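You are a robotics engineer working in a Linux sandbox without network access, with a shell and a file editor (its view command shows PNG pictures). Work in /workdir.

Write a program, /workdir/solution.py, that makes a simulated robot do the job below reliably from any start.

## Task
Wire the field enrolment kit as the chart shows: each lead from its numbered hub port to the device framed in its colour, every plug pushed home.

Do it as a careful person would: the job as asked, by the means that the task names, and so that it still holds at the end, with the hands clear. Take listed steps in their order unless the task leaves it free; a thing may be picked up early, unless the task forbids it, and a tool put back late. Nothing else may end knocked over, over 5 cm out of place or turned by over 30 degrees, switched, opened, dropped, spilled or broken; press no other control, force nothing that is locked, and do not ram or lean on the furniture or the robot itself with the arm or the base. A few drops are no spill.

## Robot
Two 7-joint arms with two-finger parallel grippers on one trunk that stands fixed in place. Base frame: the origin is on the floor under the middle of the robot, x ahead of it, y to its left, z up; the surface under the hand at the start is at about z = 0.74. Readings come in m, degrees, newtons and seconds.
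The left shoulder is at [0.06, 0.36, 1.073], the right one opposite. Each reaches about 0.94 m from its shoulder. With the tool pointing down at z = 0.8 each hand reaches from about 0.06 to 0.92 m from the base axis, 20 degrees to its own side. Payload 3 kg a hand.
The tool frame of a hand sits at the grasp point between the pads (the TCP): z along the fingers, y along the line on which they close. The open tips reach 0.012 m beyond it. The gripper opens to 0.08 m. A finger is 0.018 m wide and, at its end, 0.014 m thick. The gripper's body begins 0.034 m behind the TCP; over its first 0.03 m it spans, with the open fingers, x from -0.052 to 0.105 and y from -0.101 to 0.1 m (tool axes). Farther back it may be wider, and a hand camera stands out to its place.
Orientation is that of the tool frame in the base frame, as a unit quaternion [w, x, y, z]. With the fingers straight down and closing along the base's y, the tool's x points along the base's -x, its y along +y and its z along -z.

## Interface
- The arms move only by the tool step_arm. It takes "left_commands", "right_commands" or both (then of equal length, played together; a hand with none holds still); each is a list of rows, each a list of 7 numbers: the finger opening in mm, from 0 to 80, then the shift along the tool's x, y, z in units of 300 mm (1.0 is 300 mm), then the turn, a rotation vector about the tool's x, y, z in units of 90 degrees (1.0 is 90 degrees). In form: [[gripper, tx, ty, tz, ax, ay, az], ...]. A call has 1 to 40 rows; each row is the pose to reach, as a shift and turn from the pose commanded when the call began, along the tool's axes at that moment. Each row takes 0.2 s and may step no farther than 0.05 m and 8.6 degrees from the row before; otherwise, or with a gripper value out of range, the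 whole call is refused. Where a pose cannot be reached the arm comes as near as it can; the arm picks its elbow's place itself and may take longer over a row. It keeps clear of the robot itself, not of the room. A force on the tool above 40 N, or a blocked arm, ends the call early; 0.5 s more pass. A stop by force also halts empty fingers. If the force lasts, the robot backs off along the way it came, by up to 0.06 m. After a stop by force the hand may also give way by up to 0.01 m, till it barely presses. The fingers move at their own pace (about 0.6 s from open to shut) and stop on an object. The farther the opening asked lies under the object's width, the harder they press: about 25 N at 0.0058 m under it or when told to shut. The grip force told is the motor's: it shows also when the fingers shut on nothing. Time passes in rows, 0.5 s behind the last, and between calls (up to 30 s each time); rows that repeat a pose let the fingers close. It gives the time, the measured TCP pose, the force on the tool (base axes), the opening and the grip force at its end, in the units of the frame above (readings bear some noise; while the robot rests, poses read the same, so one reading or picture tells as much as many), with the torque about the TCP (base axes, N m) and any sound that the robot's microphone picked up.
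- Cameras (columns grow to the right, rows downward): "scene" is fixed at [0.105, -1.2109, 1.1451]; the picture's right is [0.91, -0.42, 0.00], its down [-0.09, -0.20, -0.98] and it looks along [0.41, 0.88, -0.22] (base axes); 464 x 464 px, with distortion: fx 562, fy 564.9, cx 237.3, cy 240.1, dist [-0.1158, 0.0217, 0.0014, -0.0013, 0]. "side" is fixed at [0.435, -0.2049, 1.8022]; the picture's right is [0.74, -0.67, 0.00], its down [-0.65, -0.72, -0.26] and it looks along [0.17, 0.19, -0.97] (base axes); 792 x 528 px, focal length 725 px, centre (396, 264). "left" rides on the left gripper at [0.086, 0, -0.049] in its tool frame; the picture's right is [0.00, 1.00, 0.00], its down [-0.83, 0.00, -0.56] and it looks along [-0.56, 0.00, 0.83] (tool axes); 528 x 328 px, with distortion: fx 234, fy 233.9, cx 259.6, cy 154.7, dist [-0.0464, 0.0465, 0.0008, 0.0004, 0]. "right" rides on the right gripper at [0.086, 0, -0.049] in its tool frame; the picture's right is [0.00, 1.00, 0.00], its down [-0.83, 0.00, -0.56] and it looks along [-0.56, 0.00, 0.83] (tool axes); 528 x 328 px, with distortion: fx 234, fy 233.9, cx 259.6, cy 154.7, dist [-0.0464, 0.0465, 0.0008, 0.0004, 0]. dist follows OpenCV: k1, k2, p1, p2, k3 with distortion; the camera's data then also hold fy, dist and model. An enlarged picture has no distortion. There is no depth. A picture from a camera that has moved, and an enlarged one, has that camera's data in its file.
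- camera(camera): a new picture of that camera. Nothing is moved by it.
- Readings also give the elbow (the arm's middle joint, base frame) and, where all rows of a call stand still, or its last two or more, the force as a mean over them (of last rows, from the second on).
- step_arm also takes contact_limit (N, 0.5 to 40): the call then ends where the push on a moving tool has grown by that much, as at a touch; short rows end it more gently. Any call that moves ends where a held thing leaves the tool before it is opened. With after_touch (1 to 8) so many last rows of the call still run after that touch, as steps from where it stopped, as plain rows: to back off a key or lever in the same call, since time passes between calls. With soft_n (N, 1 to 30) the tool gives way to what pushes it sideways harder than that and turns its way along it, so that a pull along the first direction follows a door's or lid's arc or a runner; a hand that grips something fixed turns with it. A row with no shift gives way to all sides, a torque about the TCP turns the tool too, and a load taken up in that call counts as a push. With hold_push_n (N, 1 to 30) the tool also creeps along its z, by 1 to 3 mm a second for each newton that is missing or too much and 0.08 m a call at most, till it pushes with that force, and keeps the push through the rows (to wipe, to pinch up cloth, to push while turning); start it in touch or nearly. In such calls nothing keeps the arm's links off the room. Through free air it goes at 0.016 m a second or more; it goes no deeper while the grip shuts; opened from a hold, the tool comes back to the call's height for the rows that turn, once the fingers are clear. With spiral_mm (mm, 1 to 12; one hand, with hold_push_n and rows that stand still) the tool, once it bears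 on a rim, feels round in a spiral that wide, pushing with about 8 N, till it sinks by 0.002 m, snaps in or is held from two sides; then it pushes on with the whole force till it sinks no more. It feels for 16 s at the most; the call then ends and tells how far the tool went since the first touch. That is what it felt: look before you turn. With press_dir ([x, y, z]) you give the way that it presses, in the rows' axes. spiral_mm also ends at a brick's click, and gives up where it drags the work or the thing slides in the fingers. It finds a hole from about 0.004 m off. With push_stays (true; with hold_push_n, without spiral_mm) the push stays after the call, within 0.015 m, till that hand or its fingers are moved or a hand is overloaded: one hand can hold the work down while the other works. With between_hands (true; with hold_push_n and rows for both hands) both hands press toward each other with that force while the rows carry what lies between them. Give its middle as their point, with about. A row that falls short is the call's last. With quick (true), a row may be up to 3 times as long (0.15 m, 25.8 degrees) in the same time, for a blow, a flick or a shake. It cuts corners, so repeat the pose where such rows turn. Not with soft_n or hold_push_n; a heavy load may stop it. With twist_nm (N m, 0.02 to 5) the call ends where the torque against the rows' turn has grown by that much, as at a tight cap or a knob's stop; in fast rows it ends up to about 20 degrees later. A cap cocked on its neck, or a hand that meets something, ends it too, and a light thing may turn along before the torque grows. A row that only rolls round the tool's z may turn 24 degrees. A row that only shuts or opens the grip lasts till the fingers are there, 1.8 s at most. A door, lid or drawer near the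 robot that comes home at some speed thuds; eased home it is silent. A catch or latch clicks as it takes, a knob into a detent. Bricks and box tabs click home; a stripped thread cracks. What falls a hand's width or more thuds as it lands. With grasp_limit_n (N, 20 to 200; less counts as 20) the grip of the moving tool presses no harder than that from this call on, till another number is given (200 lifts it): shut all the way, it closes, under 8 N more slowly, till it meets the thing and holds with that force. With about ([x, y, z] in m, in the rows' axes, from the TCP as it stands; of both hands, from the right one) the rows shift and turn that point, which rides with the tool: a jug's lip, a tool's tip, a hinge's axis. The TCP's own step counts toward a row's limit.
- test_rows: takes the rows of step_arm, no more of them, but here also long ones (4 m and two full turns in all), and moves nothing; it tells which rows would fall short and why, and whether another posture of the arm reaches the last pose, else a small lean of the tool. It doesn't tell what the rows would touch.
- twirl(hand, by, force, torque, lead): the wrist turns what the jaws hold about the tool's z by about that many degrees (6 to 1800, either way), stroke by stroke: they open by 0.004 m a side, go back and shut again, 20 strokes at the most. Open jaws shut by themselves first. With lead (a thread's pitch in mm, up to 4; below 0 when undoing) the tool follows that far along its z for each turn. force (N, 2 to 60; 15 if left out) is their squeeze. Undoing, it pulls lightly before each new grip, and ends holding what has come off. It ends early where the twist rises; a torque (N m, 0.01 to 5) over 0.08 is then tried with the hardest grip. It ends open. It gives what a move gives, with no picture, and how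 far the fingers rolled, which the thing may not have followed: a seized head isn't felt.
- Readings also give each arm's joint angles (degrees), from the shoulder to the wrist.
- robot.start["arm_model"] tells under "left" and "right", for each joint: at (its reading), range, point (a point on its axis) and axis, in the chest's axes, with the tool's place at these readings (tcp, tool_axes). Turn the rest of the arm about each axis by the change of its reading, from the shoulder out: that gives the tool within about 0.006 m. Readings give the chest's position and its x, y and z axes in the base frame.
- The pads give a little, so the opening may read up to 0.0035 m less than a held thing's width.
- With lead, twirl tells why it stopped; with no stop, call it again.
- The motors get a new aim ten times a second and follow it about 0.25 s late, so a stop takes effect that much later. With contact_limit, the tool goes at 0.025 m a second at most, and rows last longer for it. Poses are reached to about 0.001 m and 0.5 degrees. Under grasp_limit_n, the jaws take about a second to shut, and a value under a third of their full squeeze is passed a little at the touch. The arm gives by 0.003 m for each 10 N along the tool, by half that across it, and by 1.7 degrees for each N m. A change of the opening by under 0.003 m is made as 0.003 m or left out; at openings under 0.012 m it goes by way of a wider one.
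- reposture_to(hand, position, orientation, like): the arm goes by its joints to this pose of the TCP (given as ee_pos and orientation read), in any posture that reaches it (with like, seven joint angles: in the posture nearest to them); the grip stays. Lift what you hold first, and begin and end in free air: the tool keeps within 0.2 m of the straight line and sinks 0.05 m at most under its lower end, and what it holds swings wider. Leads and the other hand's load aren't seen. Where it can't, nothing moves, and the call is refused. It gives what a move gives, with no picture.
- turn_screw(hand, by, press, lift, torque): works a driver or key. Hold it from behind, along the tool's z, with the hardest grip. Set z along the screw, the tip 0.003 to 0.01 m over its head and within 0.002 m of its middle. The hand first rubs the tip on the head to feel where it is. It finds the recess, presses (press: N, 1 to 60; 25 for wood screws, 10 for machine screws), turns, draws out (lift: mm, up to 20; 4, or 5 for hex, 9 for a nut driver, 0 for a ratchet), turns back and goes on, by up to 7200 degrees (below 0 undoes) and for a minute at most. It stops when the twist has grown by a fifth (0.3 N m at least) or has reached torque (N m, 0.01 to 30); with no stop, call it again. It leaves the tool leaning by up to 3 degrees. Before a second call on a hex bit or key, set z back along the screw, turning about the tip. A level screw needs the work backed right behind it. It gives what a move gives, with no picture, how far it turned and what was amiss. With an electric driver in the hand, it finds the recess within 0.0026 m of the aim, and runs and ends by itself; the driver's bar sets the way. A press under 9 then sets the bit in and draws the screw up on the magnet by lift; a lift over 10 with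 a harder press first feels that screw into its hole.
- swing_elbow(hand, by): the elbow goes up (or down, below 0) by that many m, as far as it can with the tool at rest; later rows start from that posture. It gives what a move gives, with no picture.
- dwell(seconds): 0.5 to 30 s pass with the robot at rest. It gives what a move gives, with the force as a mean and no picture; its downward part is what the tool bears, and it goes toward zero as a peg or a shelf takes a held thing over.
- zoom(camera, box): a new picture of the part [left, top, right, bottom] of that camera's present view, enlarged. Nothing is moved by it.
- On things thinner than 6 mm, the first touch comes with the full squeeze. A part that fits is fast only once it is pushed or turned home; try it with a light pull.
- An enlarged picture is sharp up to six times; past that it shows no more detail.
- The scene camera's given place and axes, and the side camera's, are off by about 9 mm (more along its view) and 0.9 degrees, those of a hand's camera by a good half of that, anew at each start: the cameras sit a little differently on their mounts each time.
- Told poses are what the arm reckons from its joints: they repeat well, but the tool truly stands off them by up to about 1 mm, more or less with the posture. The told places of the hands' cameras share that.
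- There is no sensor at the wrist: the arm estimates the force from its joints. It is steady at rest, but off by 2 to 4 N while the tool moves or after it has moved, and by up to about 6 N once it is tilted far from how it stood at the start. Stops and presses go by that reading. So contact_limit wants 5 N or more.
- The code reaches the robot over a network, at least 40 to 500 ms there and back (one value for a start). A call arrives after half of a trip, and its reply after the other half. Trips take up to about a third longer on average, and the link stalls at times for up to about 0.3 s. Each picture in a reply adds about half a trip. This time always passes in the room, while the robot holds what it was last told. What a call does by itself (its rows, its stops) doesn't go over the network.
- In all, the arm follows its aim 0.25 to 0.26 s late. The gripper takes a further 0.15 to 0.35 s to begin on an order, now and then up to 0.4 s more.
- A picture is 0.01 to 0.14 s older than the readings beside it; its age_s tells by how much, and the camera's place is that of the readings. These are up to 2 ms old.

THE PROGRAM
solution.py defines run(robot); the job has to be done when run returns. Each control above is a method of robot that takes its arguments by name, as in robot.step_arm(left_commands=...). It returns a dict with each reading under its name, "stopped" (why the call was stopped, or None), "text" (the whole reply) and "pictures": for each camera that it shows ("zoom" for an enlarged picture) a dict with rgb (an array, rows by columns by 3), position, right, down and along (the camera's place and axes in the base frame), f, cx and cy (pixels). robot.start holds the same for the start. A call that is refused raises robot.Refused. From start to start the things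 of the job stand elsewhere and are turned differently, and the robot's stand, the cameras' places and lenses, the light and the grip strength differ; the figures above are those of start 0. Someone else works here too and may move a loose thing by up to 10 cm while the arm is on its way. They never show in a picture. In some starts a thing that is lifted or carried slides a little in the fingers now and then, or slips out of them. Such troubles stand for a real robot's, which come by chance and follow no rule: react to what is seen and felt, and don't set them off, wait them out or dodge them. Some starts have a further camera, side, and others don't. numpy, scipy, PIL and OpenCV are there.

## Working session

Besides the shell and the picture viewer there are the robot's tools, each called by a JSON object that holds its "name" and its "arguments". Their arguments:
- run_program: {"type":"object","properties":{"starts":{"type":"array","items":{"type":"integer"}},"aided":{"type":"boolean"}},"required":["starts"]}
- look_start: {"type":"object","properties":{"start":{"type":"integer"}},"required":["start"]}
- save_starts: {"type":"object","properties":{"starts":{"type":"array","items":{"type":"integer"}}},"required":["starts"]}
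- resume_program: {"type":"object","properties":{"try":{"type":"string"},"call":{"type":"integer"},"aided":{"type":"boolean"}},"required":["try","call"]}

Start 0 reads:
t: 0.0
left_ee_pos: [0.6051, 0.1645, 1.1087]
left_orientation: [0.0, 0.0, 1.0, 0.0]
left_ft_force: [0.0, 0.0, 0.0]
left_torque: [0.0, 0.0, 0.0]
left_opening: 0.08
left_grasp_force: 0.0
left_joint angles: [13.1, 3.9, 6.8, 108.0, -0.5, 68.1, 20.1]
left_elbow: [0.159, 0.3271, 1.3831]
right_ee_pos: [0.5006, -0.3021, 1.0768]
right_orientation: [0.0, 0.0, 1.0, 0.0]
right_ft_force: [0.0, 0.0, 0.0]
right_torque: [0.0, 0.0, 0.0]
right_opening: 0.08
right_grasp_force: 0.0
right_joint angles: [2.8, -18.0, 4.4, 137.2, 1.6, 60.9, 6.2]
right_elbow: [0.04, -0.3551, 1.3991]
chest position: [-0.0002, 0.0, 1.0729]
chest axes: [[1.0, -0.0004, 0.0], [0.0004, 1.0, 0.0], [0.0, 0.0, 1.0]]
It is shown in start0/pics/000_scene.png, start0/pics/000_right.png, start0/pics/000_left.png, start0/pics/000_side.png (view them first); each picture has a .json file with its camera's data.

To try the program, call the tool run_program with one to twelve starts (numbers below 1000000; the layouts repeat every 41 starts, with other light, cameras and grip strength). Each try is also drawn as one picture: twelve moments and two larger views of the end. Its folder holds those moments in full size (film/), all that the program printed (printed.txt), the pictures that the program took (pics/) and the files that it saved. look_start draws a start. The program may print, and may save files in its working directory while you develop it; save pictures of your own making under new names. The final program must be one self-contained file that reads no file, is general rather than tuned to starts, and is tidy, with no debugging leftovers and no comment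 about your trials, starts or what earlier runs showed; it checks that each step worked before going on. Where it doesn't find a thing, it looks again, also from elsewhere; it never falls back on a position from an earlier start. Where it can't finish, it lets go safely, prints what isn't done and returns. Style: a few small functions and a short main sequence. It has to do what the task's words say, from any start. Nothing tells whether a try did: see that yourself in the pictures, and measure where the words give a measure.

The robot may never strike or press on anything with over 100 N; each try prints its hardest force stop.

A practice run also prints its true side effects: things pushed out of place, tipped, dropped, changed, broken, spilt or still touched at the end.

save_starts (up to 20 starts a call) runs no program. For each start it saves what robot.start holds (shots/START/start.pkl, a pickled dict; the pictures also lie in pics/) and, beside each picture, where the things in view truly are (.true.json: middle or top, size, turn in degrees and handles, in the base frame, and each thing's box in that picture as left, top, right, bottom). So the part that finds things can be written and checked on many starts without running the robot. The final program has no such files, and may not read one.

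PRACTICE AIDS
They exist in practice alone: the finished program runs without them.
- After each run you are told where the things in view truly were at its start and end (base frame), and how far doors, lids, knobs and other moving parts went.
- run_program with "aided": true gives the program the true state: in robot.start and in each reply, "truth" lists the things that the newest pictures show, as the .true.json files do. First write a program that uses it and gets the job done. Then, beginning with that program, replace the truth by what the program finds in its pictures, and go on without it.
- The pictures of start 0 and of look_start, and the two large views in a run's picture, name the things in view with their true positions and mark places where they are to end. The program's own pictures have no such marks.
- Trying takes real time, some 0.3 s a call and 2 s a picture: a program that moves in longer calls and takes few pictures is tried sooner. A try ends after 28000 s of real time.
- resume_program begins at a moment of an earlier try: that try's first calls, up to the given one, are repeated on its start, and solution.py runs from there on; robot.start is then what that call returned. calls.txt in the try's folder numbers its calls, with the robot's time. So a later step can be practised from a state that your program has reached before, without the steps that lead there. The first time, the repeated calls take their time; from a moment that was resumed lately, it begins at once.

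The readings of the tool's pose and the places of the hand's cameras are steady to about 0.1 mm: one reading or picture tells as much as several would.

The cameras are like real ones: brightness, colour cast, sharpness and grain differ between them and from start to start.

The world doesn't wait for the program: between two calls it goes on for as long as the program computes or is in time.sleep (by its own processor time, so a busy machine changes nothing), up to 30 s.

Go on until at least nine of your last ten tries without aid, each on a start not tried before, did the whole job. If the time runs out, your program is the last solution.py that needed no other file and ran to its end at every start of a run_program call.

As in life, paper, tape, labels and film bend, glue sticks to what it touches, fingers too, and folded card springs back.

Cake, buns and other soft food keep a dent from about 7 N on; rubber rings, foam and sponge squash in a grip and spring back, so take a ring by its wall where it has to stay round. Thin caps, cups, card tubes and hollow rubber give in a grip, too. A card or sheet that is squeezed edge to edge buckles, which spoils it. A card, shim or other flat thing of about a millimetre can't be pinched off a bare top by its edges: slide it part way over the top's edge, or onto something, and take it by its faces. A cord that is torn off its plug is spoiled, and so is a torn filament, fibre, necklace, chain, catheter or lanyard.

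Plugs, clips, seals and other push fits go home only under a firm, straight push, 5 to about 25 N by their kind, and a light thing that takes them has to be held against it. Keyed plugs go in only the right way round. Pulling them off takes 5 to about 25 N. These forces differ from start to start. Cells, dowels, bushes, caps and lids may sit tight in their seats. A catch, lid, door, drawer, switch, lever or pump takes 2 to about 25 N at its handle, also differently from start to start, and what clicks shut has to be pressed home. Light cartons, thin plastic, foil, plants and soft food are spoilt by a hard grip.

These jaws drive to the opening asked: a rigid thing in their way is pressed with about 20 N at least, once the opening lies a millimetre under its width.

```bash
cd /workdir && ls -laR . | head -50 && cat start0/pics/*.json; nproc; free -g; python3 -c "import cv2, scipy, numpy, sys; print(cv2.__version__, scipy.__version__, numpy.__version__, sys.version)"; pip list 2>/dev/null
```

```text
.:
total 16
drwxr-xr-x  4 agent agent 4096 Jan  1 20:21 .
drwxr-xr-x 22 root  root  4096 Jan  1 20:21 ..
drwxr-xr-x  2 agent agent 4096 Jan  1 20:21 pics
drwxr-xr-x  3 agent agent 4096 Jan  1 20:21 start0

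./pics:
total 8
drwxr-xr-x 2 agent agent 4096 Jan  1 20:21 .
drwxr-xr-x 4 agent agent 4096 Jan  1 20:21 ..

./start0:
total 12
drwxr-xr-x 3 agent agent 4096 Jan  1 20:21 .
drwxr-xr-x 4 agent agent 4096 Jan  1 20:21 ..
drwxr-xr-x 2 agent agent 4096 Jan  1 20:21 pics

./start0/pics:
total 1632
drwxr-xr-x 2 agent agent   4096 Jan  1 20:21 .
drwxr-xr-x 3 agent agent   4096 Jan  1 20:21 ..
-rw-r--r-- 1 agent agent    273 Jan  1  1970 000_left.json
-rw-r--r-- 1 agent agent 288419 Jan  1  1970 000_left.png
-rw-r--r-- 1 agent agent    274 Jan  1  1970 000_right.json
-rw-r--r-- 1 agent agent 238803 Jan  1  1970 000_right.png
-rw-r--r-- 1 agent agent    275 Jan  1  1970 000_scene.json
-rw-r--r-- 1 agent agent 361267 Jan  1  1970 000_scene.png
-rw-r--r-- 1 agent agent    194 Jan  1  1970 000_side.json
-rw-r--r-- 1 agent agent 747900 Jan  1  1970 000_side.png
{"position": [0.5185, 0.1641, 1.1582], "right": [-0.0005, 1.0, -0.0004], "down": [0.8269, 0.0006, 0.5623], "along": [0.5623, -0.0001, -0.8269], "f": 234.0, "cx": 259.6, "cy": 154.7, "fy": 233.9, "dist": [-0.0464, 0.0465, 0.0008, 0.0004, 0], "model": "radial", "age_s": 0.1}{"position": [0.4153, -0.3021, 1.1257], "right": [0.0002, 1.0, 0.0002], "down": [0.8268, -0.0002, 0.5623], "along": [0.5623, 0.0001, -0.8268], "f": 234.0, "cx": 259.6, "cy": 154.7, "fy": 233.9, "dist": [-0.0464, 0.0465, 0.0008, 0.0004, 0], "model": "radial", "age_s": 0.106}{"position": [0.105, -1.2109, 1.1451], "right": [0.9061, -0.423, 0.0], "down": [-0.0912, -0.1953, -0.9765], "along": [0.413, 0.8848, -0.2155], "f": 562.0, "cx": 237.3, "cy": 240.1, "fy": 564.9, "dist": [-0.1158, 0.0217, 0.0014, -0.0013, 0], "model": "radial", "age_s": 0.106}{"position": [0.435, -0.2049, 1.8022], "right": [0.7442, -0.668, 0.0], "down": [-0.645, -0.7186, -0.26], "along": [0.1737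, 0.1935, -0.9656], "f": 725.3, "cx": 396.0, "cy": 264.0, "age_s": 0.096}2
               total        used        free      shared  buff/cache   available
Mem:               3           0           3           0           0           3
Swap:              0           0           0
4.12.0 1.16.1 2.3.5 3.13.15 (main, Aug  5 2026, 12:25:43) [GCC 15.3.0]
```

View /workdir/start0/pics/000_scene.png

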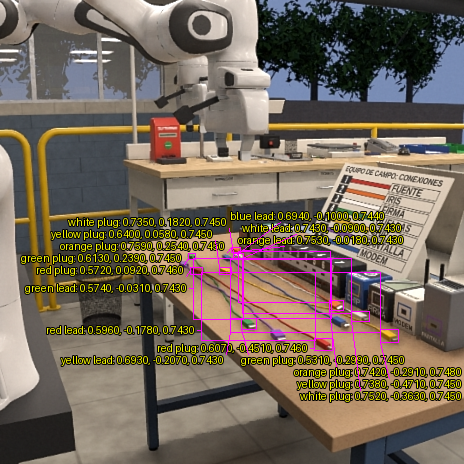

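View /workdir/start0/pics/000_side.png

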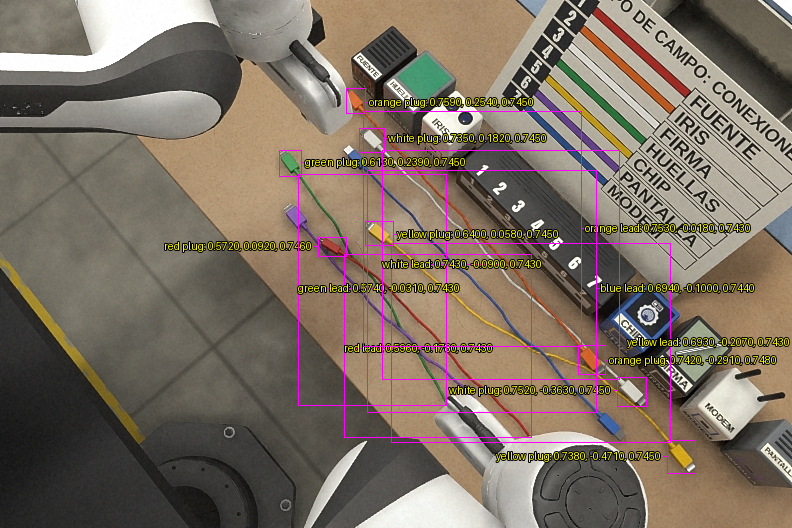

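View /workdir/start0/pics/000_left.png

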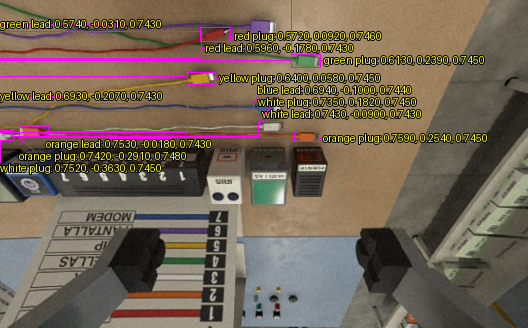

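View /workdir/start0/pics/000_right.png

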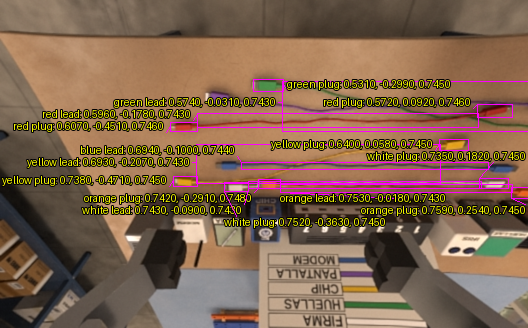

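{"name": "save_starts", "arguments": {"starts": [0,1,2,3,4,5,6,7,8,9,10,11,12,13,14,15,16,17,18,19]}}

```text
shots/0: start.pkl, pics/000_scene.true.json, pics/000_right.true.json, pics/000_left.true.json, pics/000_side.true.json
shots/1: start.pkl, pics/000_scene.true.json, pics/000_right.true.json, pics/000_left.true.json, pics/000_side.true.json
shots/2: start.pkl, pics/000_scene.true.json, pics/000_right.true.json, pics/000_left.true.json, pics/000_side.true.json
shots/3: start.pkl, pics/000_scene.true.json, pics/000_right.true.json, pics/000_left.true.json, pics/000_side.true.json
shots/4: start.pkl, pics/000_scene.true.json, pics/000_right.true.json, pics/000_left.true.json, pics/000_side.true.json
shots/5: start.pkl, pics/000_scene.true.json, pics/000_right.true.json, pics/000_left.true.json, pics/000_side.true.json
shots/6: start.pkl, pics/000_scene.true.json, pics/000_right.true.json, pics/000_left.true.json, pics/000_side.true.json
shots/7: start.pkl, pics/000_scene.true.json, pics/000_right.true.json, pics/000_left.true.json, pics/000_side.true.json
shots/8: start.pkl, pics/000_scene.true.json, pics/000_right.true.json, pics/000_left.true.json, pics/000_side.true.json
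shots/9: start.pkl, pics/000_scene.true.json, pics/000_right.true.json, pics/000_left.true.json, pics/000_side.true.json
shots/10: start.pkl, pics/000_scene.true.json, pics/000_right.true.json, pics/000_left.true.json, pics/000_side.true.json
shots/11: start.pkl, pics/000_scene.true.json, pics/000_right.true.json, pics/000_left.true.json, pics/000_side.true.json
shots/12: start.pkl, pics/000_scene.true.json, pics/000_right.true.json, pics/000_left.true.json, pics/000_side.true.json
shots/13: start.pkl, pics/000_scene.true.json, pics/000_right.true.json, pics/000_left.true.json, pics/000_side.true.json
shots/14: start.pkl, pics/000_scene.true.json, pics/000_right.true.json, pics/000_left.true.json, pics/000_side.true.json
shots/15: start.pkl, pics/000_scene.true.json, pics/000_right.true.json, pics/000_left.true.json, pics/000_side.true.json
shots/16: start.pkl, pics/000_scene.true.json, pics/000_right.true.json, pics/000_left.true.json, pics/000_side.true.json
shots/17: start.pkl, pics/000_scene.true.json, pics/000_right.true.json, pics/000_left.true.json, pics/000_side.true.json
shots/18: start.pkl, pics/000_scene.true.json, pics/000_right.true.json, pics/000_left.true.json, pics/000_side.true.json
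shots/19: start.pkl, pics/000_scene.true.json, pics/000_right.true.json, pics/000_left.true.json, pics/000_side.true.json
```

```bash
cd /workdir && ls -la shots/0 shots/0/pics && for c in side left right scene; do echo $c; cat shots/0/pics/000_$c.true.json; echo; done; python3 -c "
import pickle
s=pickle.load(open('shots/0/start.pkl','rb'))
for k,v in s.items():
    if k=='pictures':
        for c,p in v.items(): print(c,{a:(b if a!='rgb' else b.shape) for a,b in p.items()})
    else: print(k,repr(v))
"
```

```text
shots/0:
total 2888
drwxr-xr-x  3 agent agent    4096 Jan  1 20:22 .
drwxr-xr-x 22 agent agent    4096 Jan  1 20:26 ..
drwxr-xr-x  2 agent agent    4096 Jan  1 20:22 pics
-rw-r--r--  1 agent agent 2944852 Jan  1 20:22 start.pkl

shots/0/pics:
total 1616
drwxr-xr-x 2 agent agent   4096 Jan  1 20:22 .
drwxr-xr-x 3 agent agent   4096 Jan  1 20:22 ..
-rw-r--r-- 1 agent agent    273 Jan  1  1970 000_left.json
-rw-r--r-- 1 agent agent 284395 Jan  1  1970 000_left.png
-rw-r--r-- 1 agent agent   2885 Jan  1  1970 000_left.true.json
-rw-r--r-- 1 agent agent    274 Jan  1  1970 000_right.json
-rw-r--r-- 1 agent agent 225220 Jan  1  1970 000_right.png
-rw-r--r-- 1 agent agent   2956 Jan  1  1970 000_right.true.json
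-rw-r--r-- 1 agent agent    275 Jan  1  1970 000_scene.json
-rw-r--r-- 1 agent agent 345828 Jan  1  1970 000_scene.png
-rw-r--r-- 1 agent agent   2988 Jan  1  1970 000_scene.true.json
-rw-r--r-- 1 agent agent    194 Jan  1  1970 000_side.json
-rw-r--r-- 1 agent agent 752421 Jan  1  1970 000_side.png
-rw-r--r-- 1 agent agent   2929 Jan  1  1970 000_side.true.json
side
{"time_s": 0.0, "things": [{"name": "red lead", "centre": [0.596, -0.178, 0.743], "corners": [[0.607, -0.428, 0.746], [0.607, -0.428, 0.746], [0.578, 0.07, 0.746], [0.578, 0.07, 0.746]], "top_z": 0.747, "box": [344, 254, 531, 437]}, {"name": "red plug", "centre": [0.572, 0.092, 0.746], "size": [0.012, 0.012, 0.05], "yaw": 15.0, "tilt": 89, "foot_top_z": [0.74, 0.752], "box": [318, 237, 346, 256]}, {"name": "red plug", "centre": [0.607, -0.451, 0.746], "size": [0.012, 0.012, 0.05], "yaw": -178.0, "tilt": 90, "foot_top_z": [0.74, 0.752]}, {"name": "green lead", "centre": [0.574, -0.031, 0.743], "corners": [[0.532, -0.277, 0.745], [0.611, 0.216, 0.745], [0.611, 0.216, 0.745], [0.532, -0.277, 0.745]], "top_z": 0.746, "box": [298, 174, 446, 405]}, {"name": "green plug", "centre": [0.613, 0.239, 0.745], "size": [0.017, 0.011, 0.049], "yaw": -6.0, "tilt": 90, "foot_top_z": [0.74, 0.751], "box": [279, 150, 301, 176]}, {"name": "green plug", "centre": [0.531, -0.299, 0.745], "size": [0.017, 0.011, 0.049], "yaw": 178.0, "tilt": 90, "foot_top_z": [0.74, 0.751]}, {"name": "orange lead", "centre": [0.753, -0.018, 0.743], "corners": [[0.744, -0.268, 0.748], [0.744, -0.268, 0.748], [0.758, 0.232, 0.745], [0.758, 0.232, 0.745]], "top_z": 0.748, "box": [363, 111, 581, 346]}, {"name": "orange plug", "centre": [0.759, 0.254, 0.745], "size": [0.017, 0.011, 0.049], "yaw": -2.0, "tilt": 90, "foot_top_z": [0.74, 0.751], "box": [346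, 88, 365, 113]}, {"name": "orange plug", "centre": [0.742, -0.291, 0.748], "size": [0.017, 0.011, 0.049], "yaw": 175.0, "tilt": 90, "foot_top_z": [0.74, 0.756], "box": [578, 345, 605, 374]}, {"name": "yellow lead", "centre": [0.693, -0.207, 0.743], "corners": [[0.74, -0.449, 0.745], [0.74, -0.449, 0.745], [0.644, 0.036, 0.745], [0.644, 0.036, 0.745]], "top_z": 0.746, "box": [391, 243, 670, 442]}, {"name": "yellow plug", "centre": [0.64, 0.058, 0.745], "size": [0.017, 0.011, 0.049], "yaw": 9.0, "tilt": 90, "foot_top_z": [0.74, 0.751], "box": [365, 221, 393, 245]}, {"name": "yellow plug", "centre": [0.738, -0.471, 0.745], "size": [0.017, 0.011, 0.049], "yaw": 175.0, "tilt": 90, "foot_top_z": [0.74, 0.751], "box": [667, 440, 695, 473]}, {"name": "white lead", "centre": [0.743, -0.09, 0.743], "corners": [[0.752, -0.34, 0.745], [0.752, -0.34, 0.745], [0.736, 0.16, 0.745], [0.736, 0.16, 0.745]], "top_z": 0.746, "box": [382, 150, 619, 379]}, {"name": "white plug", "centre": [0.735, 0.182, 0.745], "size": [0.017, 0.011, 0.049], "yaw": 2.0, "tilt": 90, "foot_top_z": [0.74, 0.751], "box": [359, 128, 384, 152]}, {"name": "white plug", "centre": [0.752, -0.363, 0.745], "size": [0.017, 0.011, 0.049], "yaw": -179.0, "tilt": 90, "foot_top_z": [0.74, 0.751], "box": [617, 377, 646, 406]}, {"name": "blue lead", "centre": [0.694, -0.1, 0.744], "corners": [[0.694, -0.35, 0.746], [0.694, -0.35, 0.746], [0.695, 0.15, 0.746], [0.695, 0.15, 0.746]], "top_z": 0.747, "box": [367, 170, 596, 412]}]}
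left
{"time_s": 0.0, "things": [{"name": "red lead", "centre": [0.596, -0.178, 0.743], "corners": [[0.607, -0.428, 0.746], [0.607, -0.428, 0.746], [0.578, 0.07, 0.746], [0.578, 0.07, 0.746]], "top_z": 0.747, "box": [-40, 31, 201, 58]}, {"name": "red plug", "centre": [0.572, 0.092, 0.746], "size": [0.012, 0.012, 0.05], "yaw": 15.0, "tilt": 89, "foot_top_z": [0.74, 0.752], "box": [200, 27, 230, 41]}, {"name": "red plug", "centre": [0.607, -0.451, 0.746], "size": [0.012, 0.012, 0.05], "yaw": -178.0, "tilt": 90, "foot_top_z": [0.74, 0.752]}, {"name": "green lead", "centre": [0.574, -0.031, 0.743], "corners": [[0.532, -0.277, 0.745], [0.611, 0.216, 0.745], [0.611, 0.216, 0.745], [0.532, -0.277, 0.745]], "top_z": 0.746, "box": [-45, -7, 291, 60]}, {"name": "green plug", "centre": [0.613, 0.239, 0.745], "size": [0.017, 0.011, 0.049], "yaw": -6.0, "tilt": 90, "foot_top_z": [0.74, 0.751], "box": [291, 54, 320, 67]}, {"name": "green plug", "centre": [0.531, -0.299, 0.745], "size": [0.017, 0.011, 0.049], "yaw": 178.0, "tilt": 90, "foot_top_z": [0.74, 0.751]}, {"name": "orange lead", "centre": [0.753, -0.018, 0.743], "corners": [[0.744, -0.268, 0.748], [0.744, -0.268, 0.748], [0.758, 0.232, 0.745], [0.758, 0.232, 0.745]], "top_z": 0.748, "box": [46, 131, 294, 137]}, {"name": "orange plug", "centre": [0.759, 0.254, 0.745], "size": [0.017, 0.011, 0.049], "yaw": -2.0, "tilt": 90, "foot_top_z": [0.74, 0.751], "box": [294, 131, 319, 141]}, {"name": "orange plug", "centre": [0.742, -0.291, 0.748], "size": [0.017, 0.011, 0.049], "yaw": 175.0, "tilt": 90, "foot_top_z": [0.74, 0.756], "box": [19, 126, 48, 137]}, {"name": "yellow lead", "centre": [0.693, -0.207, 0.743], "corners": [[0.74, -0.449, 0.745], [0.74, -0.449, 0.745], [0.644, 0.036, 0.745], [0.644, 0.036, 0.745]], "top_z": 0.746, "box":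 [-35, 76, 187, 132]}, {"name": "yellow plug", "centre": [0.64, 0.058, 0.745], "size": [0.017, 0.011, 0.049], "yaw": 9.0, "tilt": 90, "foot_top_z": [0.74, 0.751], "box": [187, 72, 215, 84]}, {"name": "yellow plug", "centre": [0.738, -0.471, 0.745], "size": [0.017, 0.011, 0.049], "yaw": 175.0, "tilt": 90, "foot_top_z": [0.74, 0.751]}, {"name": "white lead", "centre": [0.743, -0.09, 0.743], "corners": [[0.752, -0.34, 0.745], [0.752, -0.34, 0.745], [0.736, 0.16, 0.745], [0.736, 0.16, 0.745]], "top_z": 0.746, "box": [11, 125, 258, 136]}, {"name": "white plug", "centre": [0.735, 0.182, 0.745], "size": [0.017, 0.011, 0.049], "yaw": 2.0, "tilt": 90, "foot_top_z": [0.74, 0.751], "box": [258, 121, 283, 131]}, {"name": "white plug", "centre": [0.752, -0.363, 0.745], "size": [0.017, 0.011, 0.049], "yaw": -179.0, "tilt": 90, "foot_top_z": [0.74, 0.751], "box": [-18, 130, 13, 140]}, {"name": "blue lead", "centre": [0.694, -0.1, 0.744], "corners": [[0.694, -0.35, 0.746], [0.694, -0.35, 0.746], [0.695, 0.15, 0.746], [0.695, 0.15, 0.746]], "top_z": 0.747, "box": [-19, 103, 253, 111]}]}
right
{"time_s": 0.0, "things": [{"name": "red lead", "centre": [0.596, -0.178, 0.743], "corners": [[0.607, -0.428, 0.746], [0.607, -0.428, 0.746], [0.578, 0.07, 0.746], [0.578, 0.07, 0.746]], "top_z": 0.747, "box": [197, 113, 478, 127]}, {"name": "red plug", "centre": [0.572, 0.092, 0.746], "size": [0.012, 0.012, 0.05], "yaw": 15.0, "tilt": 89, "foot_top_z": [0.74, 0.752], "box": [477, 104, 512, 117]}, {"name": "red plug", "centre": [0.607, -0.451, 0.746], "size": [0.012, 0.012, 0.05], "yaw": -178.0, "tilt": 90, "foot_top_z": [0.74, 0.752], "box": [170, 122, 197, 131]}, {"name": "green lead", "centre": [0.574, -0.031, 0.743], "corners": [[0.532, -0.277, 0.745], [0.611, 0.216, 0.745], [0.611, 0.216, 0.745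], [0.532, -0.277, 0.745]], "top_z": 0.746, "box": [282, 81, 555, 131]}, {"name": "green plug", "centre": [0.613, 0.239, 0.745], "size": [0.017, 0.011, 0.049], "yaw": -6.0, "tilt": 90, "foot_top_z": [0.74, 0.751]}, {"name": "green plug", "centre": [0.531, -0.299, 0.745], "size": [0.017, 0.011, 0.049], "yaw": 178.0, "tilt": 90, "foot_top_z": [0.74, 0.751], "box": [253, 79, 283, 91]}, {"name": "orange lead", "centre": [0.753, -0.018, 0.743], "corners": [[0.744, -0.268, 0.748], [0.744, -0.268, 0.748], [0.758, 0.232, 0.745], [0.758, 0.232, 0.745]], "top_z": 0.748, "box": [280, 184, 512, 192]}, {"name": "orange plug", "centre": [0.759, 0.254, 0.745], "size": [0.017, 0.011, 0.049], "yaw": -2.0, "tilt": 90, "foot_top_z": [0.74, 0.751], "box": [511, 187, 540, 198]}, {"name": "orange plug", "centre": [0.742, -0.291, 0.748], "size": [0.017, 0.011, 0.049], "yaw": 175.0, "tilt": 90, "foot_top_z": [0.74, 0.756], "box": [258, 179, 280, 188]}, {"name": "yellow lead", "centre": [0.693, -0.207, 0.743], "corners": [[0.74, -0.449, 0.745], [0.74, -0.449, 0.745], [0.644, 0.036, 0.745], [0.644, 0.036, 0.745]], "top_z": 0.746, "box": [196, 144, 440, 183]}, {"name": "yellow plug", "centre": [0.64, 0.058, 0.745], "size": [0.017, 0.011, 0.049], "yaw": 9.0, "tilt": 90, "foot_top_z": [0.74, 0.751], "box": [439, 139, 468, 150]}, {"name": "yellow plug", "centre": [0.738, -0.471, 0.745], "size": [0.017, 0.011, 0.049], "yaw": 175.0, "tilt": 90, "foot_top_z": [0.74, 0.751], "box": [173, 176, 197, 186]}, {"name": "white lead", "centre": [0.743, -0.09, 0.743], "corners": [[0.752, -0.34, 0.745], [0.752, -0.34, 0.745], [0.736, 0.16, 0.745], [0.736, 0.16, 0.745]], "top_z": 0.746, "box": [248, 181, 481, 188]}, {"name": "white plug", "centre": [0.735, 0.182, 0.745], "size": [0.017, 0.011, 0.049], "yaw": 2.0, "tilt":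 90, "foot_top_z": [0.74, 0.751], "box": [479, 178, 508, 188]}, {"name": "white plug", "centre": [0.752, -0.363, 0.745], "size": [0.017, 0.011, 0.049], "yaw": -179.0, "tilt": 90, "foot_top_z": [0.74, 0.751], "box": [224, 182, 248, 191]}, {"name": "blue lead", "centre": [0.694, -0.1, 0.744], "corners": [[0.694, -0.35, 0.746], [0.694, -0.35, 0.746], [0.695, 0.15, 0.746], [0.695, 0.15, 0.746]], "top_z": 0.747, "box": [241, 162, 488, 169]}]}
scene
{"time_s": 0.0, "things": [{"name": "red lead", "centre": [0.596, -0.178, 0.743], "corners": [[0.607, -0.428, 0.746], [0.607, -0.428, 0.746], [0.578, 0.07, 0.746], [0.578, 0.07, 0.746]], "top_z": 0.747, "box": [201, 272, 315, 340]}, {"name": "red plug", "centre": [0.572, 0.092, 0.746], "size": [0.012, 0.012, 0.05], "yaw": 15.0, "tilt": 89, "foot_top_z": [0.74, 0.752], "box": [190, 267, 202, 274]}, {"name": "red plug", "centre": [0.607, -0.451, 0.746], "size": [0.012, 0.012, 0.05], "yaw": -178.0, "tilt": 90, "foot_top_z": [0.74, 0.752], "box": [314, 338, 332, 350]}, {"name": "green lead", "centre": [0.574, -0.031, 0.743], "corners": [[0.532, -0.277, 0.745], [0.611, 0.216, 0.745], [0.611, 0.216, 0.745], [0.532, -0.277, 0.745]], "top_z": 0.746, "box": [193, 258, 243, 319]}, {"name": "green plug", "centre": [0.613, 0.239, 0.745], "size": [0.017, 0.011, 0.049], "yaw": -6.0, "tilt": 90, "foot_top_z": [0.74, 0.751], "box": [188, 253, 195, 259]}, {"name": "green plug", "centre": [0.531, -0.299, 0.745], "size": [0.017, 0.011, 0.049], "yaw": 178.0, "tilt": 90, "foot_top_z": [0.74, 0.751], "box": [241, 318, 256, 329]}, {"name": "orange lead", "centre": [0.753, -0.018, 0.743], "corners": [[0.744, -0.268, 0.748], [0.744, -0.268, 0.748], [0.758, 0.232, 0.745], [0.758, 0.232, 0.745]], "top_z": 0.748, "box": [238, 251, 330, 302]}, {"name": "orange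 plug", "centre": [0.759, 0.254, 0.745], "size": [0.017, 0.011, 0.049], "yaw": -2.0, "tilt": 90, "foot_top_z": [0.74, 0.751], "box": [231, 247, 240, 252]}, {"name": "orange plug", "centre": [0.742, -0.291, 0.748], "size": [0.017, 0.011, 0.049], "yaw": 175.0, "tilt": 90, "foot_top_z": [0.74, 0.756], "box": [329, 300, 343, 310]}, {"name": "yellow lead", "centre": [0.693, -0.207, 0.743], "corners": [[0.74, -0.449, 0.745], [0.74, -0.449, 0.745], [0.644, 0.036, 0.745], [0.644, 0.036, 0.745]], "top_z": 0.746, "box": [230, 272, 380, 332]}, {"name": "yellow plug", "centre": [0.64, 0.058, 0.745], "size": [0.017, 0.011, 0.049], "yaw": 9.0, "tilt": 90, "foot_top_z": [0.74, 0.751], "box": [219, 267, 231, 274]}, {"name": "yellow plug", "centre": [0.738, -0.471, 0.745], "size": [0.017, 0.011, 0.049], "yaw": 175.0, "tilt": 90, "foot_top_z": [0.74, 0.751], "box": [380, 329, 398, 342]}, {"name": "white lead", "centre": [0.743, -0.09, 0.743], "corners": [[0.752, -0.34, 0.745], [0.752, -0.34, 0.745], [0.736, 0.16, 0.745], [0.736, 0.16, 0.745]], "top_z": 0.746, "box": [242, 258, 351, 313]}, {"name": "white plug", "centre": [0.735, 0.182, 0.745], "size": [0.017, 0.011, 0.049], "yaw": 2.0, "tilt": 90, "foot_top_z": [0.74, 0.751], "box": [233, 253, 243, 259]}, {"name": "white plug", "centre": [0.752, -0.363, 0.745], "size": [0.017, 0.011, 0.049], "yaw": -179.0, "tilt": 90, "foot_top_z": [0.74, 0.751], "box": [351, 311, 369, 321]}, {"name": "blue lead", "centre": [0.694, -0.1, 0.744], "corners": [[0.694, -0.35, 0.746], [0.694, -0.35, 0.746], [0.695, 0.15, 0.746], [0.695, 0.15, 0.746]], "top_z": 0.747, "box": [230, 259, 331, 318]}]}
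stopped None
text 't: 0.0\nleft_ee_pos: [0.6051, 0.1645, 1.1087]\nleft_orientation: [0.0, 0.0, 1.0, 0.0]\nleft_ft_force: [0.0, 0.0, 0.0]\nleft_torque: [0.0, 0.0, 0.0]\nleft_opening: 0.08\nleft_grasp_force: 0.0\nleft_joint angles: [13.1, 3.9, 6.8, 108.0, -0.5, 68.1, 20.1]\nleft_elbow: [0.159, 0.3271, 1.3831]\nright_ee_pos: [0.5006, -0.3021, 1.0768]\nright_orientation: [0.0, 0.0, 1.0, 0.0]\nright_ft_force: [0.0, 0.0, 0.0]\nright_torque: [0.0, 0.0, 0.0]\nright_opening: 0.08\nright_grasp_force: 0.0\nright_joint angles: [2.8, -18.0, 4.4, 137.2, 1.6, 60.9, 6.2]\nright_elbow: [0.04, -0.3551, 1.3991]\nchest position: [-0.0002, 0.0, 1.0729]\nchest axes: [[1.0, -0.0004, 0.0], [0.0004, 1.0, 0.0], [0.0, 0.0, 1.0]]'
t 0.0
left_ee_pos [0.6051, 0.1645, 1.1087]
left_orientation [0.0, 0.0, 1.0, 0.0]
left_ft_force [0.0, 0.0, 0.0]
left_torque [0.0, 0.0, 0.0]
left_opening 0.08
left_grasp_force 0.0
left_joint angles [13.1, 3.9, 6.8, 108.0, -0.5, 68.1, 20.1]
left_elbow [0.159, 0.3271, 1.3831]
right_ee_pos [0.5006, -0.3021, 1.0768]
right_orientation [0.0, 0.0, 1.0, 0.0]
right_ft_force [0.0, 0.0, 0.0]
right_torque [0.0, 0.0, 0.0]
right_opening 0.08
right_grasp_force 0.0
right_joint angles [2.8, -18.0, 4.4, 137.2, 1.6, 60.9, 6.2]
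right_elbow [0.04, -0.3551, 1.3991]
chest position [-0.0002, 0.0, 1.0729]
chest axes [[1.0, -0.0004, 0.0], [0.0004, 1.0, 0.0], [0.0, 0.0, 1.0]]
scene {'position': array([ 0.105 , -1.2109,  1.1451]), 'right': array([ 0.9061, -0.423 ,  0.    ]), 'down': array([-0.0912, -0.1953, -0.9765]), 'along': array([ 0.413 ,  0.8848, -0.2155]), 'f': 562.0, 'cx': 237.3, 'cy': 240.1, 'fy': 564.9, 'dist': array([-0.1158,  0.0217,  0.0014, -0.0013,  0.    ]), 'model': 'radial', 'age_s': 0.106, 'rgb': (464, 464, 3)}
right {'position': array([ 0.4153, -0.3021,  1.1257]), 'right': array([2.e-04, 1.e+00, 2.e-04]), 'down': array([ 8.268e-01, -2.000e-04,  5.623e-01]), 'along': array([ 5.623e-01,  1.000e-04, -8.268e-01]), 'f': 234.0, 'cx': 259.6, 'cy': 154.7, 'fy': 233.9, 'dist': array([-0.0464,  0.0465,  0.0008,  0.0004,  0.    ]), 'model': 'radial', 'age_s': 0.106, 'rgb': (328, 528, 3)}
left {'position': array([0.5185, 0.1641, 1.1582]), 'right': array([-5.e-04,  1.e+00, -4.e-04]), 'down': array([8.269e-01, 6.000e-04, 5.623e-01]), 'along': array([ 5.623e-01, -1.000e-04, -8.269e-01]), 'f': 234.0, 'cx': 259.6, 'cy': 154.7, 'fy': 233.9, 'dist': array([-0.0464,  0.0465,  0.0008,  0.0004,  0.    ]), 'model': 'radial', 'age_s': 0.1, 'rgb': (328, 528, 3)}
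side {'position': array([ 0.435 , -0.2049,  1.8022]), 'right': array([ 0.7442, -0.668 ,  0.    ]), 'down': array([-0.645 , -0.7186, -0.26  ]), 'along': array([ 0.1737,  0.1935, -0.9656]), 'f': 725.3, 'cx': 396.0, 'cy': 264.0, 'age_s': 0.096, 'rgb': (528, 792, 3)}
arm_model {'left': {'at': [13.07, 3.93, 6.82, 108.04, -0.49, 68.05, 20.12], 'range': [[-164.0, 164.0], [-99.0, 99.0], [-164.0, 164.0], [6.0, 174.0], [-164.0, 164.0], [-33.0, 179.0], [-209.0, 119.0]], 'point': [[0.06, 0.36, 0.0], [0.06, 0.36, 0.0], [0.0811, 0.3551, 0.3153], [0.1585, 0.3271, 0.3096], [0.5223, 0.195, 0.2427], [0.5223, 0.195, 0.2427], [0.6049, 0.1648, 0.1357]], 'axis': [[0.0, 0.0, -1.0], [0.2261, 0.9741, 0.0], [-0.0668, 0.0155, -0.9976], [0.34, 0.9404, -0.0082], [-0.8713, 0.3182, 0.3737], [0.343, 0.9393, -0.0002], [0.0, 0.0002, 1.0]], 'slides': [False, False, False, False, False, False, False], 'tcp': [0.6049, 0.1647, 0.0357], 'tool_axes': [[-1.0, -0.001, 0.0], [-0.001, 1.0, -0.0002], [0.0, -0.0002, -1.0]]}, 'right': {'at': [2.84, -18.04, 4.42, 137.16, 1.59, 60.85, 6.25], 'range': [[-164.0, 164.0], [-99.0, 99.0], [-164.0, 164.0], [6.0, 174.0], [-164.0, 164.0], [-33.0, 179.0], [-209.0, 119.0]], 'point': [[0.06, -0.36, 0.0], [0.06, -0.36, 0.0], [-0.0378, -0.3648, 0.3005], [0.04, -0.3546, 0.3259], [0.4131, -0.3114, 0.2109], [0.4131, -0.3114, 0.2109], [0.5005, -0.3017, 0.1038]], 'axis': [[0.0, 0.0, 1.0], [-0.0495, 0.9988, 0.0], [-0.3094, -0.0153, 0.9508], [-0.1224, 0.9922, -0.0238], [0.868, 0.0954, -0.4872], [-0.1091, 0.994, 0.0003], [-0.0002, 0.0003, -1.0]], 'slides': [False, False, False, False, False, False, False], 'tcp': [0.5005, -0.3017, 0.0038], 'tool_axes': [[-1.0, -0.0002, 0.0002], [-0.0002, 1.0, 0.0003], [-0.0002, 0.0003, -1.0]]}}
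```

View /workdir/shots/0/pics/000_side.png

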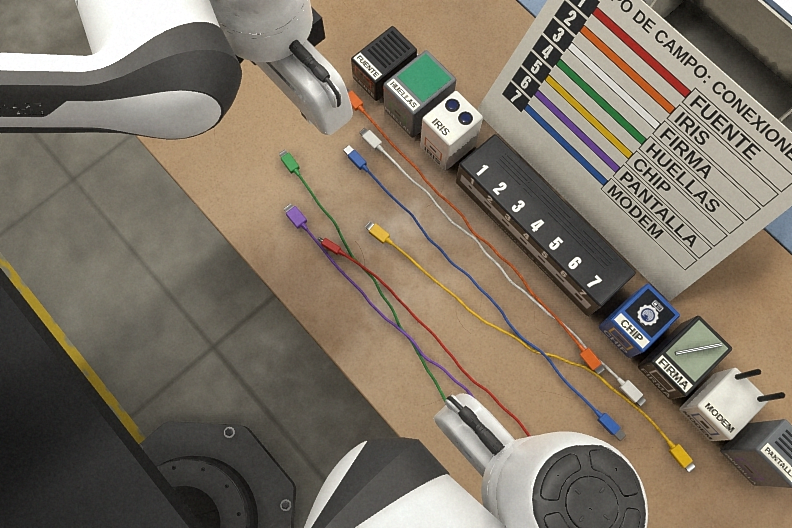

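View /workdir/shots/0/pics/000_scene.png

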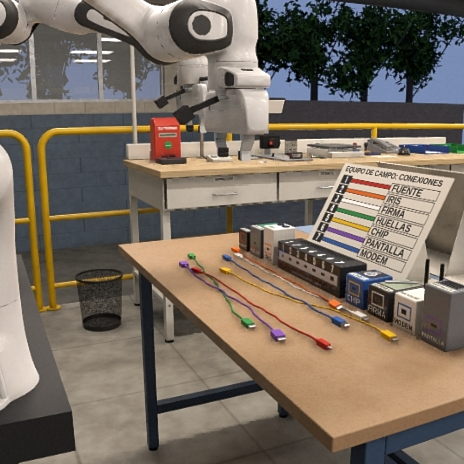

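```bash
cd /workdir && mkdir -p v && python3 -c "
import cv2, numpy as np, os
ims=[]
for s in range(20):
    print(s, sorted(f for f in os.listdir(f'shots/{s}/pics') if f.endswith('png')))
for k in range(0,20,4):
    ims=[cv2.resize(cv2.imread(f'shots/{s}/pics/000_side.png'),(792,528)) for s in range(k,k+4)]
    cv2.imwrite(f'v/side{k}.png',np.vstack([np.hstack(ims[:2]),np.hstack(ims[2:])]))
    ims=[cv2.resize(cv2.imread(f'shots/{s}/pics/000_scene.png'),(600,600)) for s in range(k,k+4)]
    cv2.imwrite(f'v/scene{k}.png',np.vstack([np.hstack(ims[:2]),np.hstack(ims[2:])]))
"
```

```text
0 ['000_left.png', '000_right.png', '000_scene.png', '000_side.png']
1 ['000_left.png', '000_right.png', '000_scene.png', '000_side.png']
2 ['000_left.png', '000_right.png', '000_scene.png', '000_side.png']
3 ['000_left.png', '000_right.png', '000_scene.png', '000_side.png']
4 ['000_left.png', '000_right.png', '000_scene.png', '000_side.png']
5 ['000_left.png', '000_right.png', '000_scene.png', '000_side.png']
6 ['000_left.png', '000_right.png', '000_scene.png', '000_side.png']
7 ['000_left.png', '000_right.png', '000_scene.png', '000_side.png']
8 ['000_left.png', '000_right.png', '000_scene.png', '000_side.png']
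9 ['000_left.png', '000_right.png', '000_scene.png', '000_side.png']
10 ['000_left.png', '000_right.png', '000_scene.png', '000_side.png']
11 ['000_left.png', '000_right.png', '000_scene.png', '000_side.png']
12 ['000_left.png', '000_right.png', '000_scene.png', '000_side.png']
13 ['000_left.png', '000_right.png', '000_scene.png', '000_side.png']
14 ['000_left.png', '000_right.png', '000_scene.png', '000_side.png']
15 ['000_left.png', '000_right.png', '000_scene.png', '000_side.png']
16 ['000_left.png', '000_right.png', '000_scene.png', '000_side.png']
17 ['000_left.png', '000_right.png', '000_scene.png', '000_side.png']
18 ['000_left.png', '000_right.png', '000_scene.png', '000_side.png']
19 ['000_left.png', '000_right.png', '000_scene.png', '000_side.png']
```

View /workdir/v/side4.png

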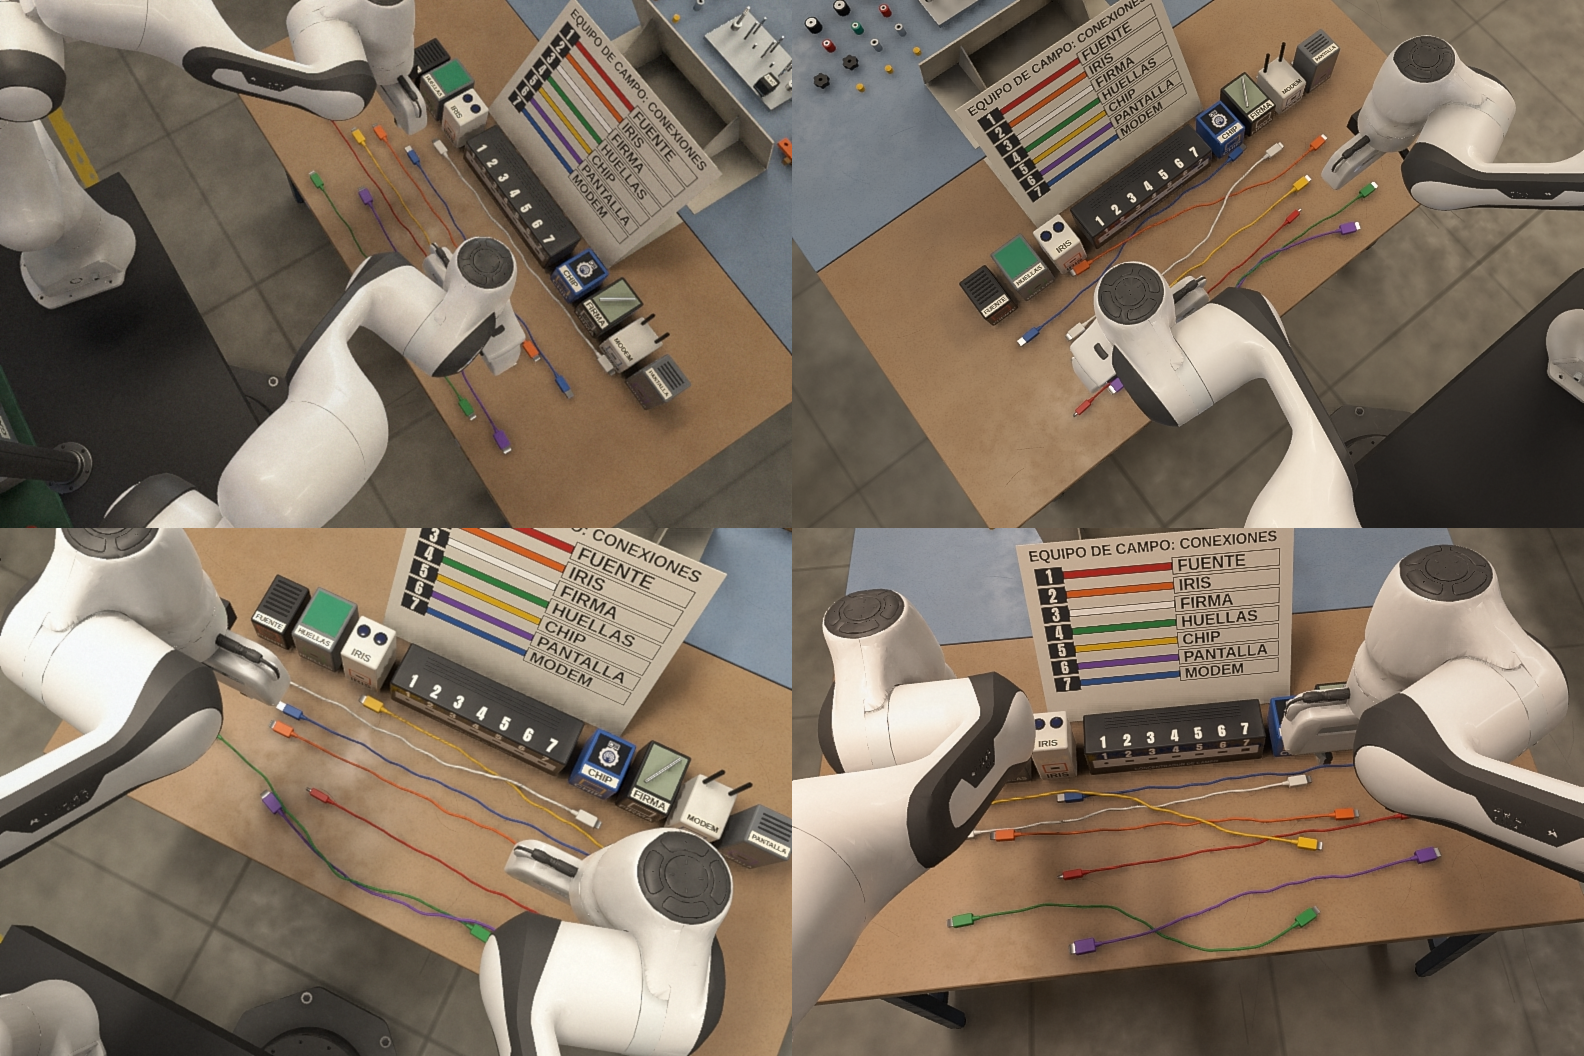

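View /workdir/v/side0.png

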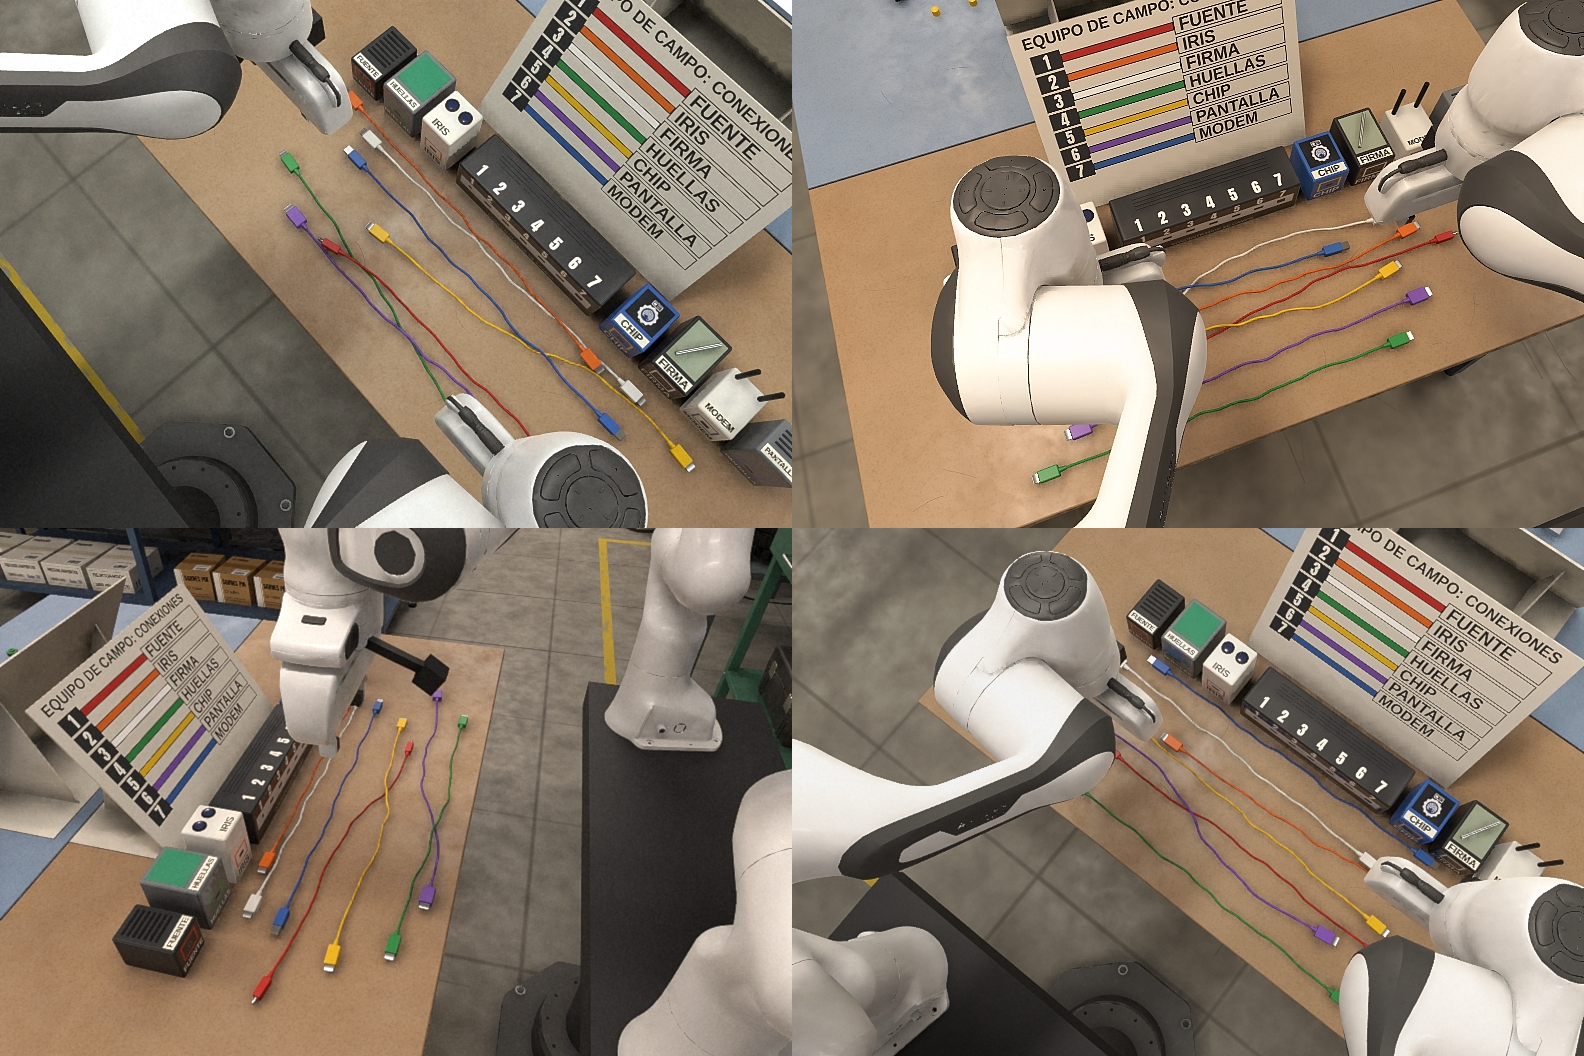

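{"name": "save_starts", "arguments": {"starts": [20,21,22,23,24,25,26,27,28,29,30,31,32,33,34,35,36,37,38,39]}}

```text
shots/20: start.pkl, pics/000_scene.true.json, pics/000_right.true.json, pics/000_left.true.json, pics/000_side.true.json
shots/21: start.pkl, pics/000_scene.true.json, pics/000_right.true.json, pics/000_left.true.json, pics/000_side.true.json
shots/22: start.pkl, pics/000_scene.true.json, pics/000_right.true.json, pics/000_left.true.json, pics/000_side.true.json
shots/23: start.pkl, pics/000_scene.true.json, pics/000_right.true.json, pics/000_left.true.json, pics/000_side.true.json
shots/24: start.pkl, pics/000_scene.true.json, pics/000_right.true.json, pics/000_left.true.json, pics/000_side.true.json
shots/25: start.pkl, pics/000_scene.true.json, pics/000_right.true.json, pics/000_left.true.json, pics/000_side.true.json
shots/26: start.pkl, pics/000_scene.true.json, pics/000_right.true.json, pics/000_left.true.json, pics/000_side.true.json
shots/27: start.pkl, pics/000_scene.true.json, pics/000_right.true.json, pics/000_left.true.json, pics/000_side.true.json
shots/28: start.pkl, pics/000_scene.true.json, pics/000_right.true.json, pics/000_left.true.json, pics/000_side.true.json
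shots/29: start.pkl, pics/000_scene.true.json, pics/000_right.true.json, pics/000_left.true.json, pics/000_side.true.json
shots/30: start.pkl, pics/000_scene.true.json, pics/000_right.true.json, pics/000_left.true.json, pics/000_side.true.json
shots/31: start.pkl, pics/000_scene.true.json, pics/000_right.true.json, pics/000_left.true.json, pics/000_side.true.json
shots/32: start.pkl, pics/000_scene.true.json, pics/000_right.true.json, pics/000_left.true.json, pics/000_side.true.json
shots/33: start.pkl, pics/000_scene.true.json, pics/000_right.true.json, pics/000_left.true.json, pics/000_side.true.json
shots/34: start.pkl, pics/000_scene.true.json, pics/000_right.true.json, pics/000_left.true.json, pics/000_side.true.json
shots/35: start.pkl, pics/000_scene.true.json, pics/000_right.true.json, pics/000_left.true.json, pics/000_side.true.json
shots/36: start.pkl, pics/000_scene.true.json, pics/000_right.true.json, pics/000_left.true.json, pics/000_side.true.json
shots/37: start.pkl, pics/000_scene.true.json, pics/000_right.true.json, pics/000_left.true.json, pics/000_side.true.json
shots/38: start.pkl, pics/000_scene.true.json, pics/000_right.true.json, pics/000_left.true.json, pics/000_side.true.json
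shots/39: start.pkl, pics/000_scene.true.json, pics/000_right.true.json, pics/000_left.true.json, pics/000_side.true.json
```

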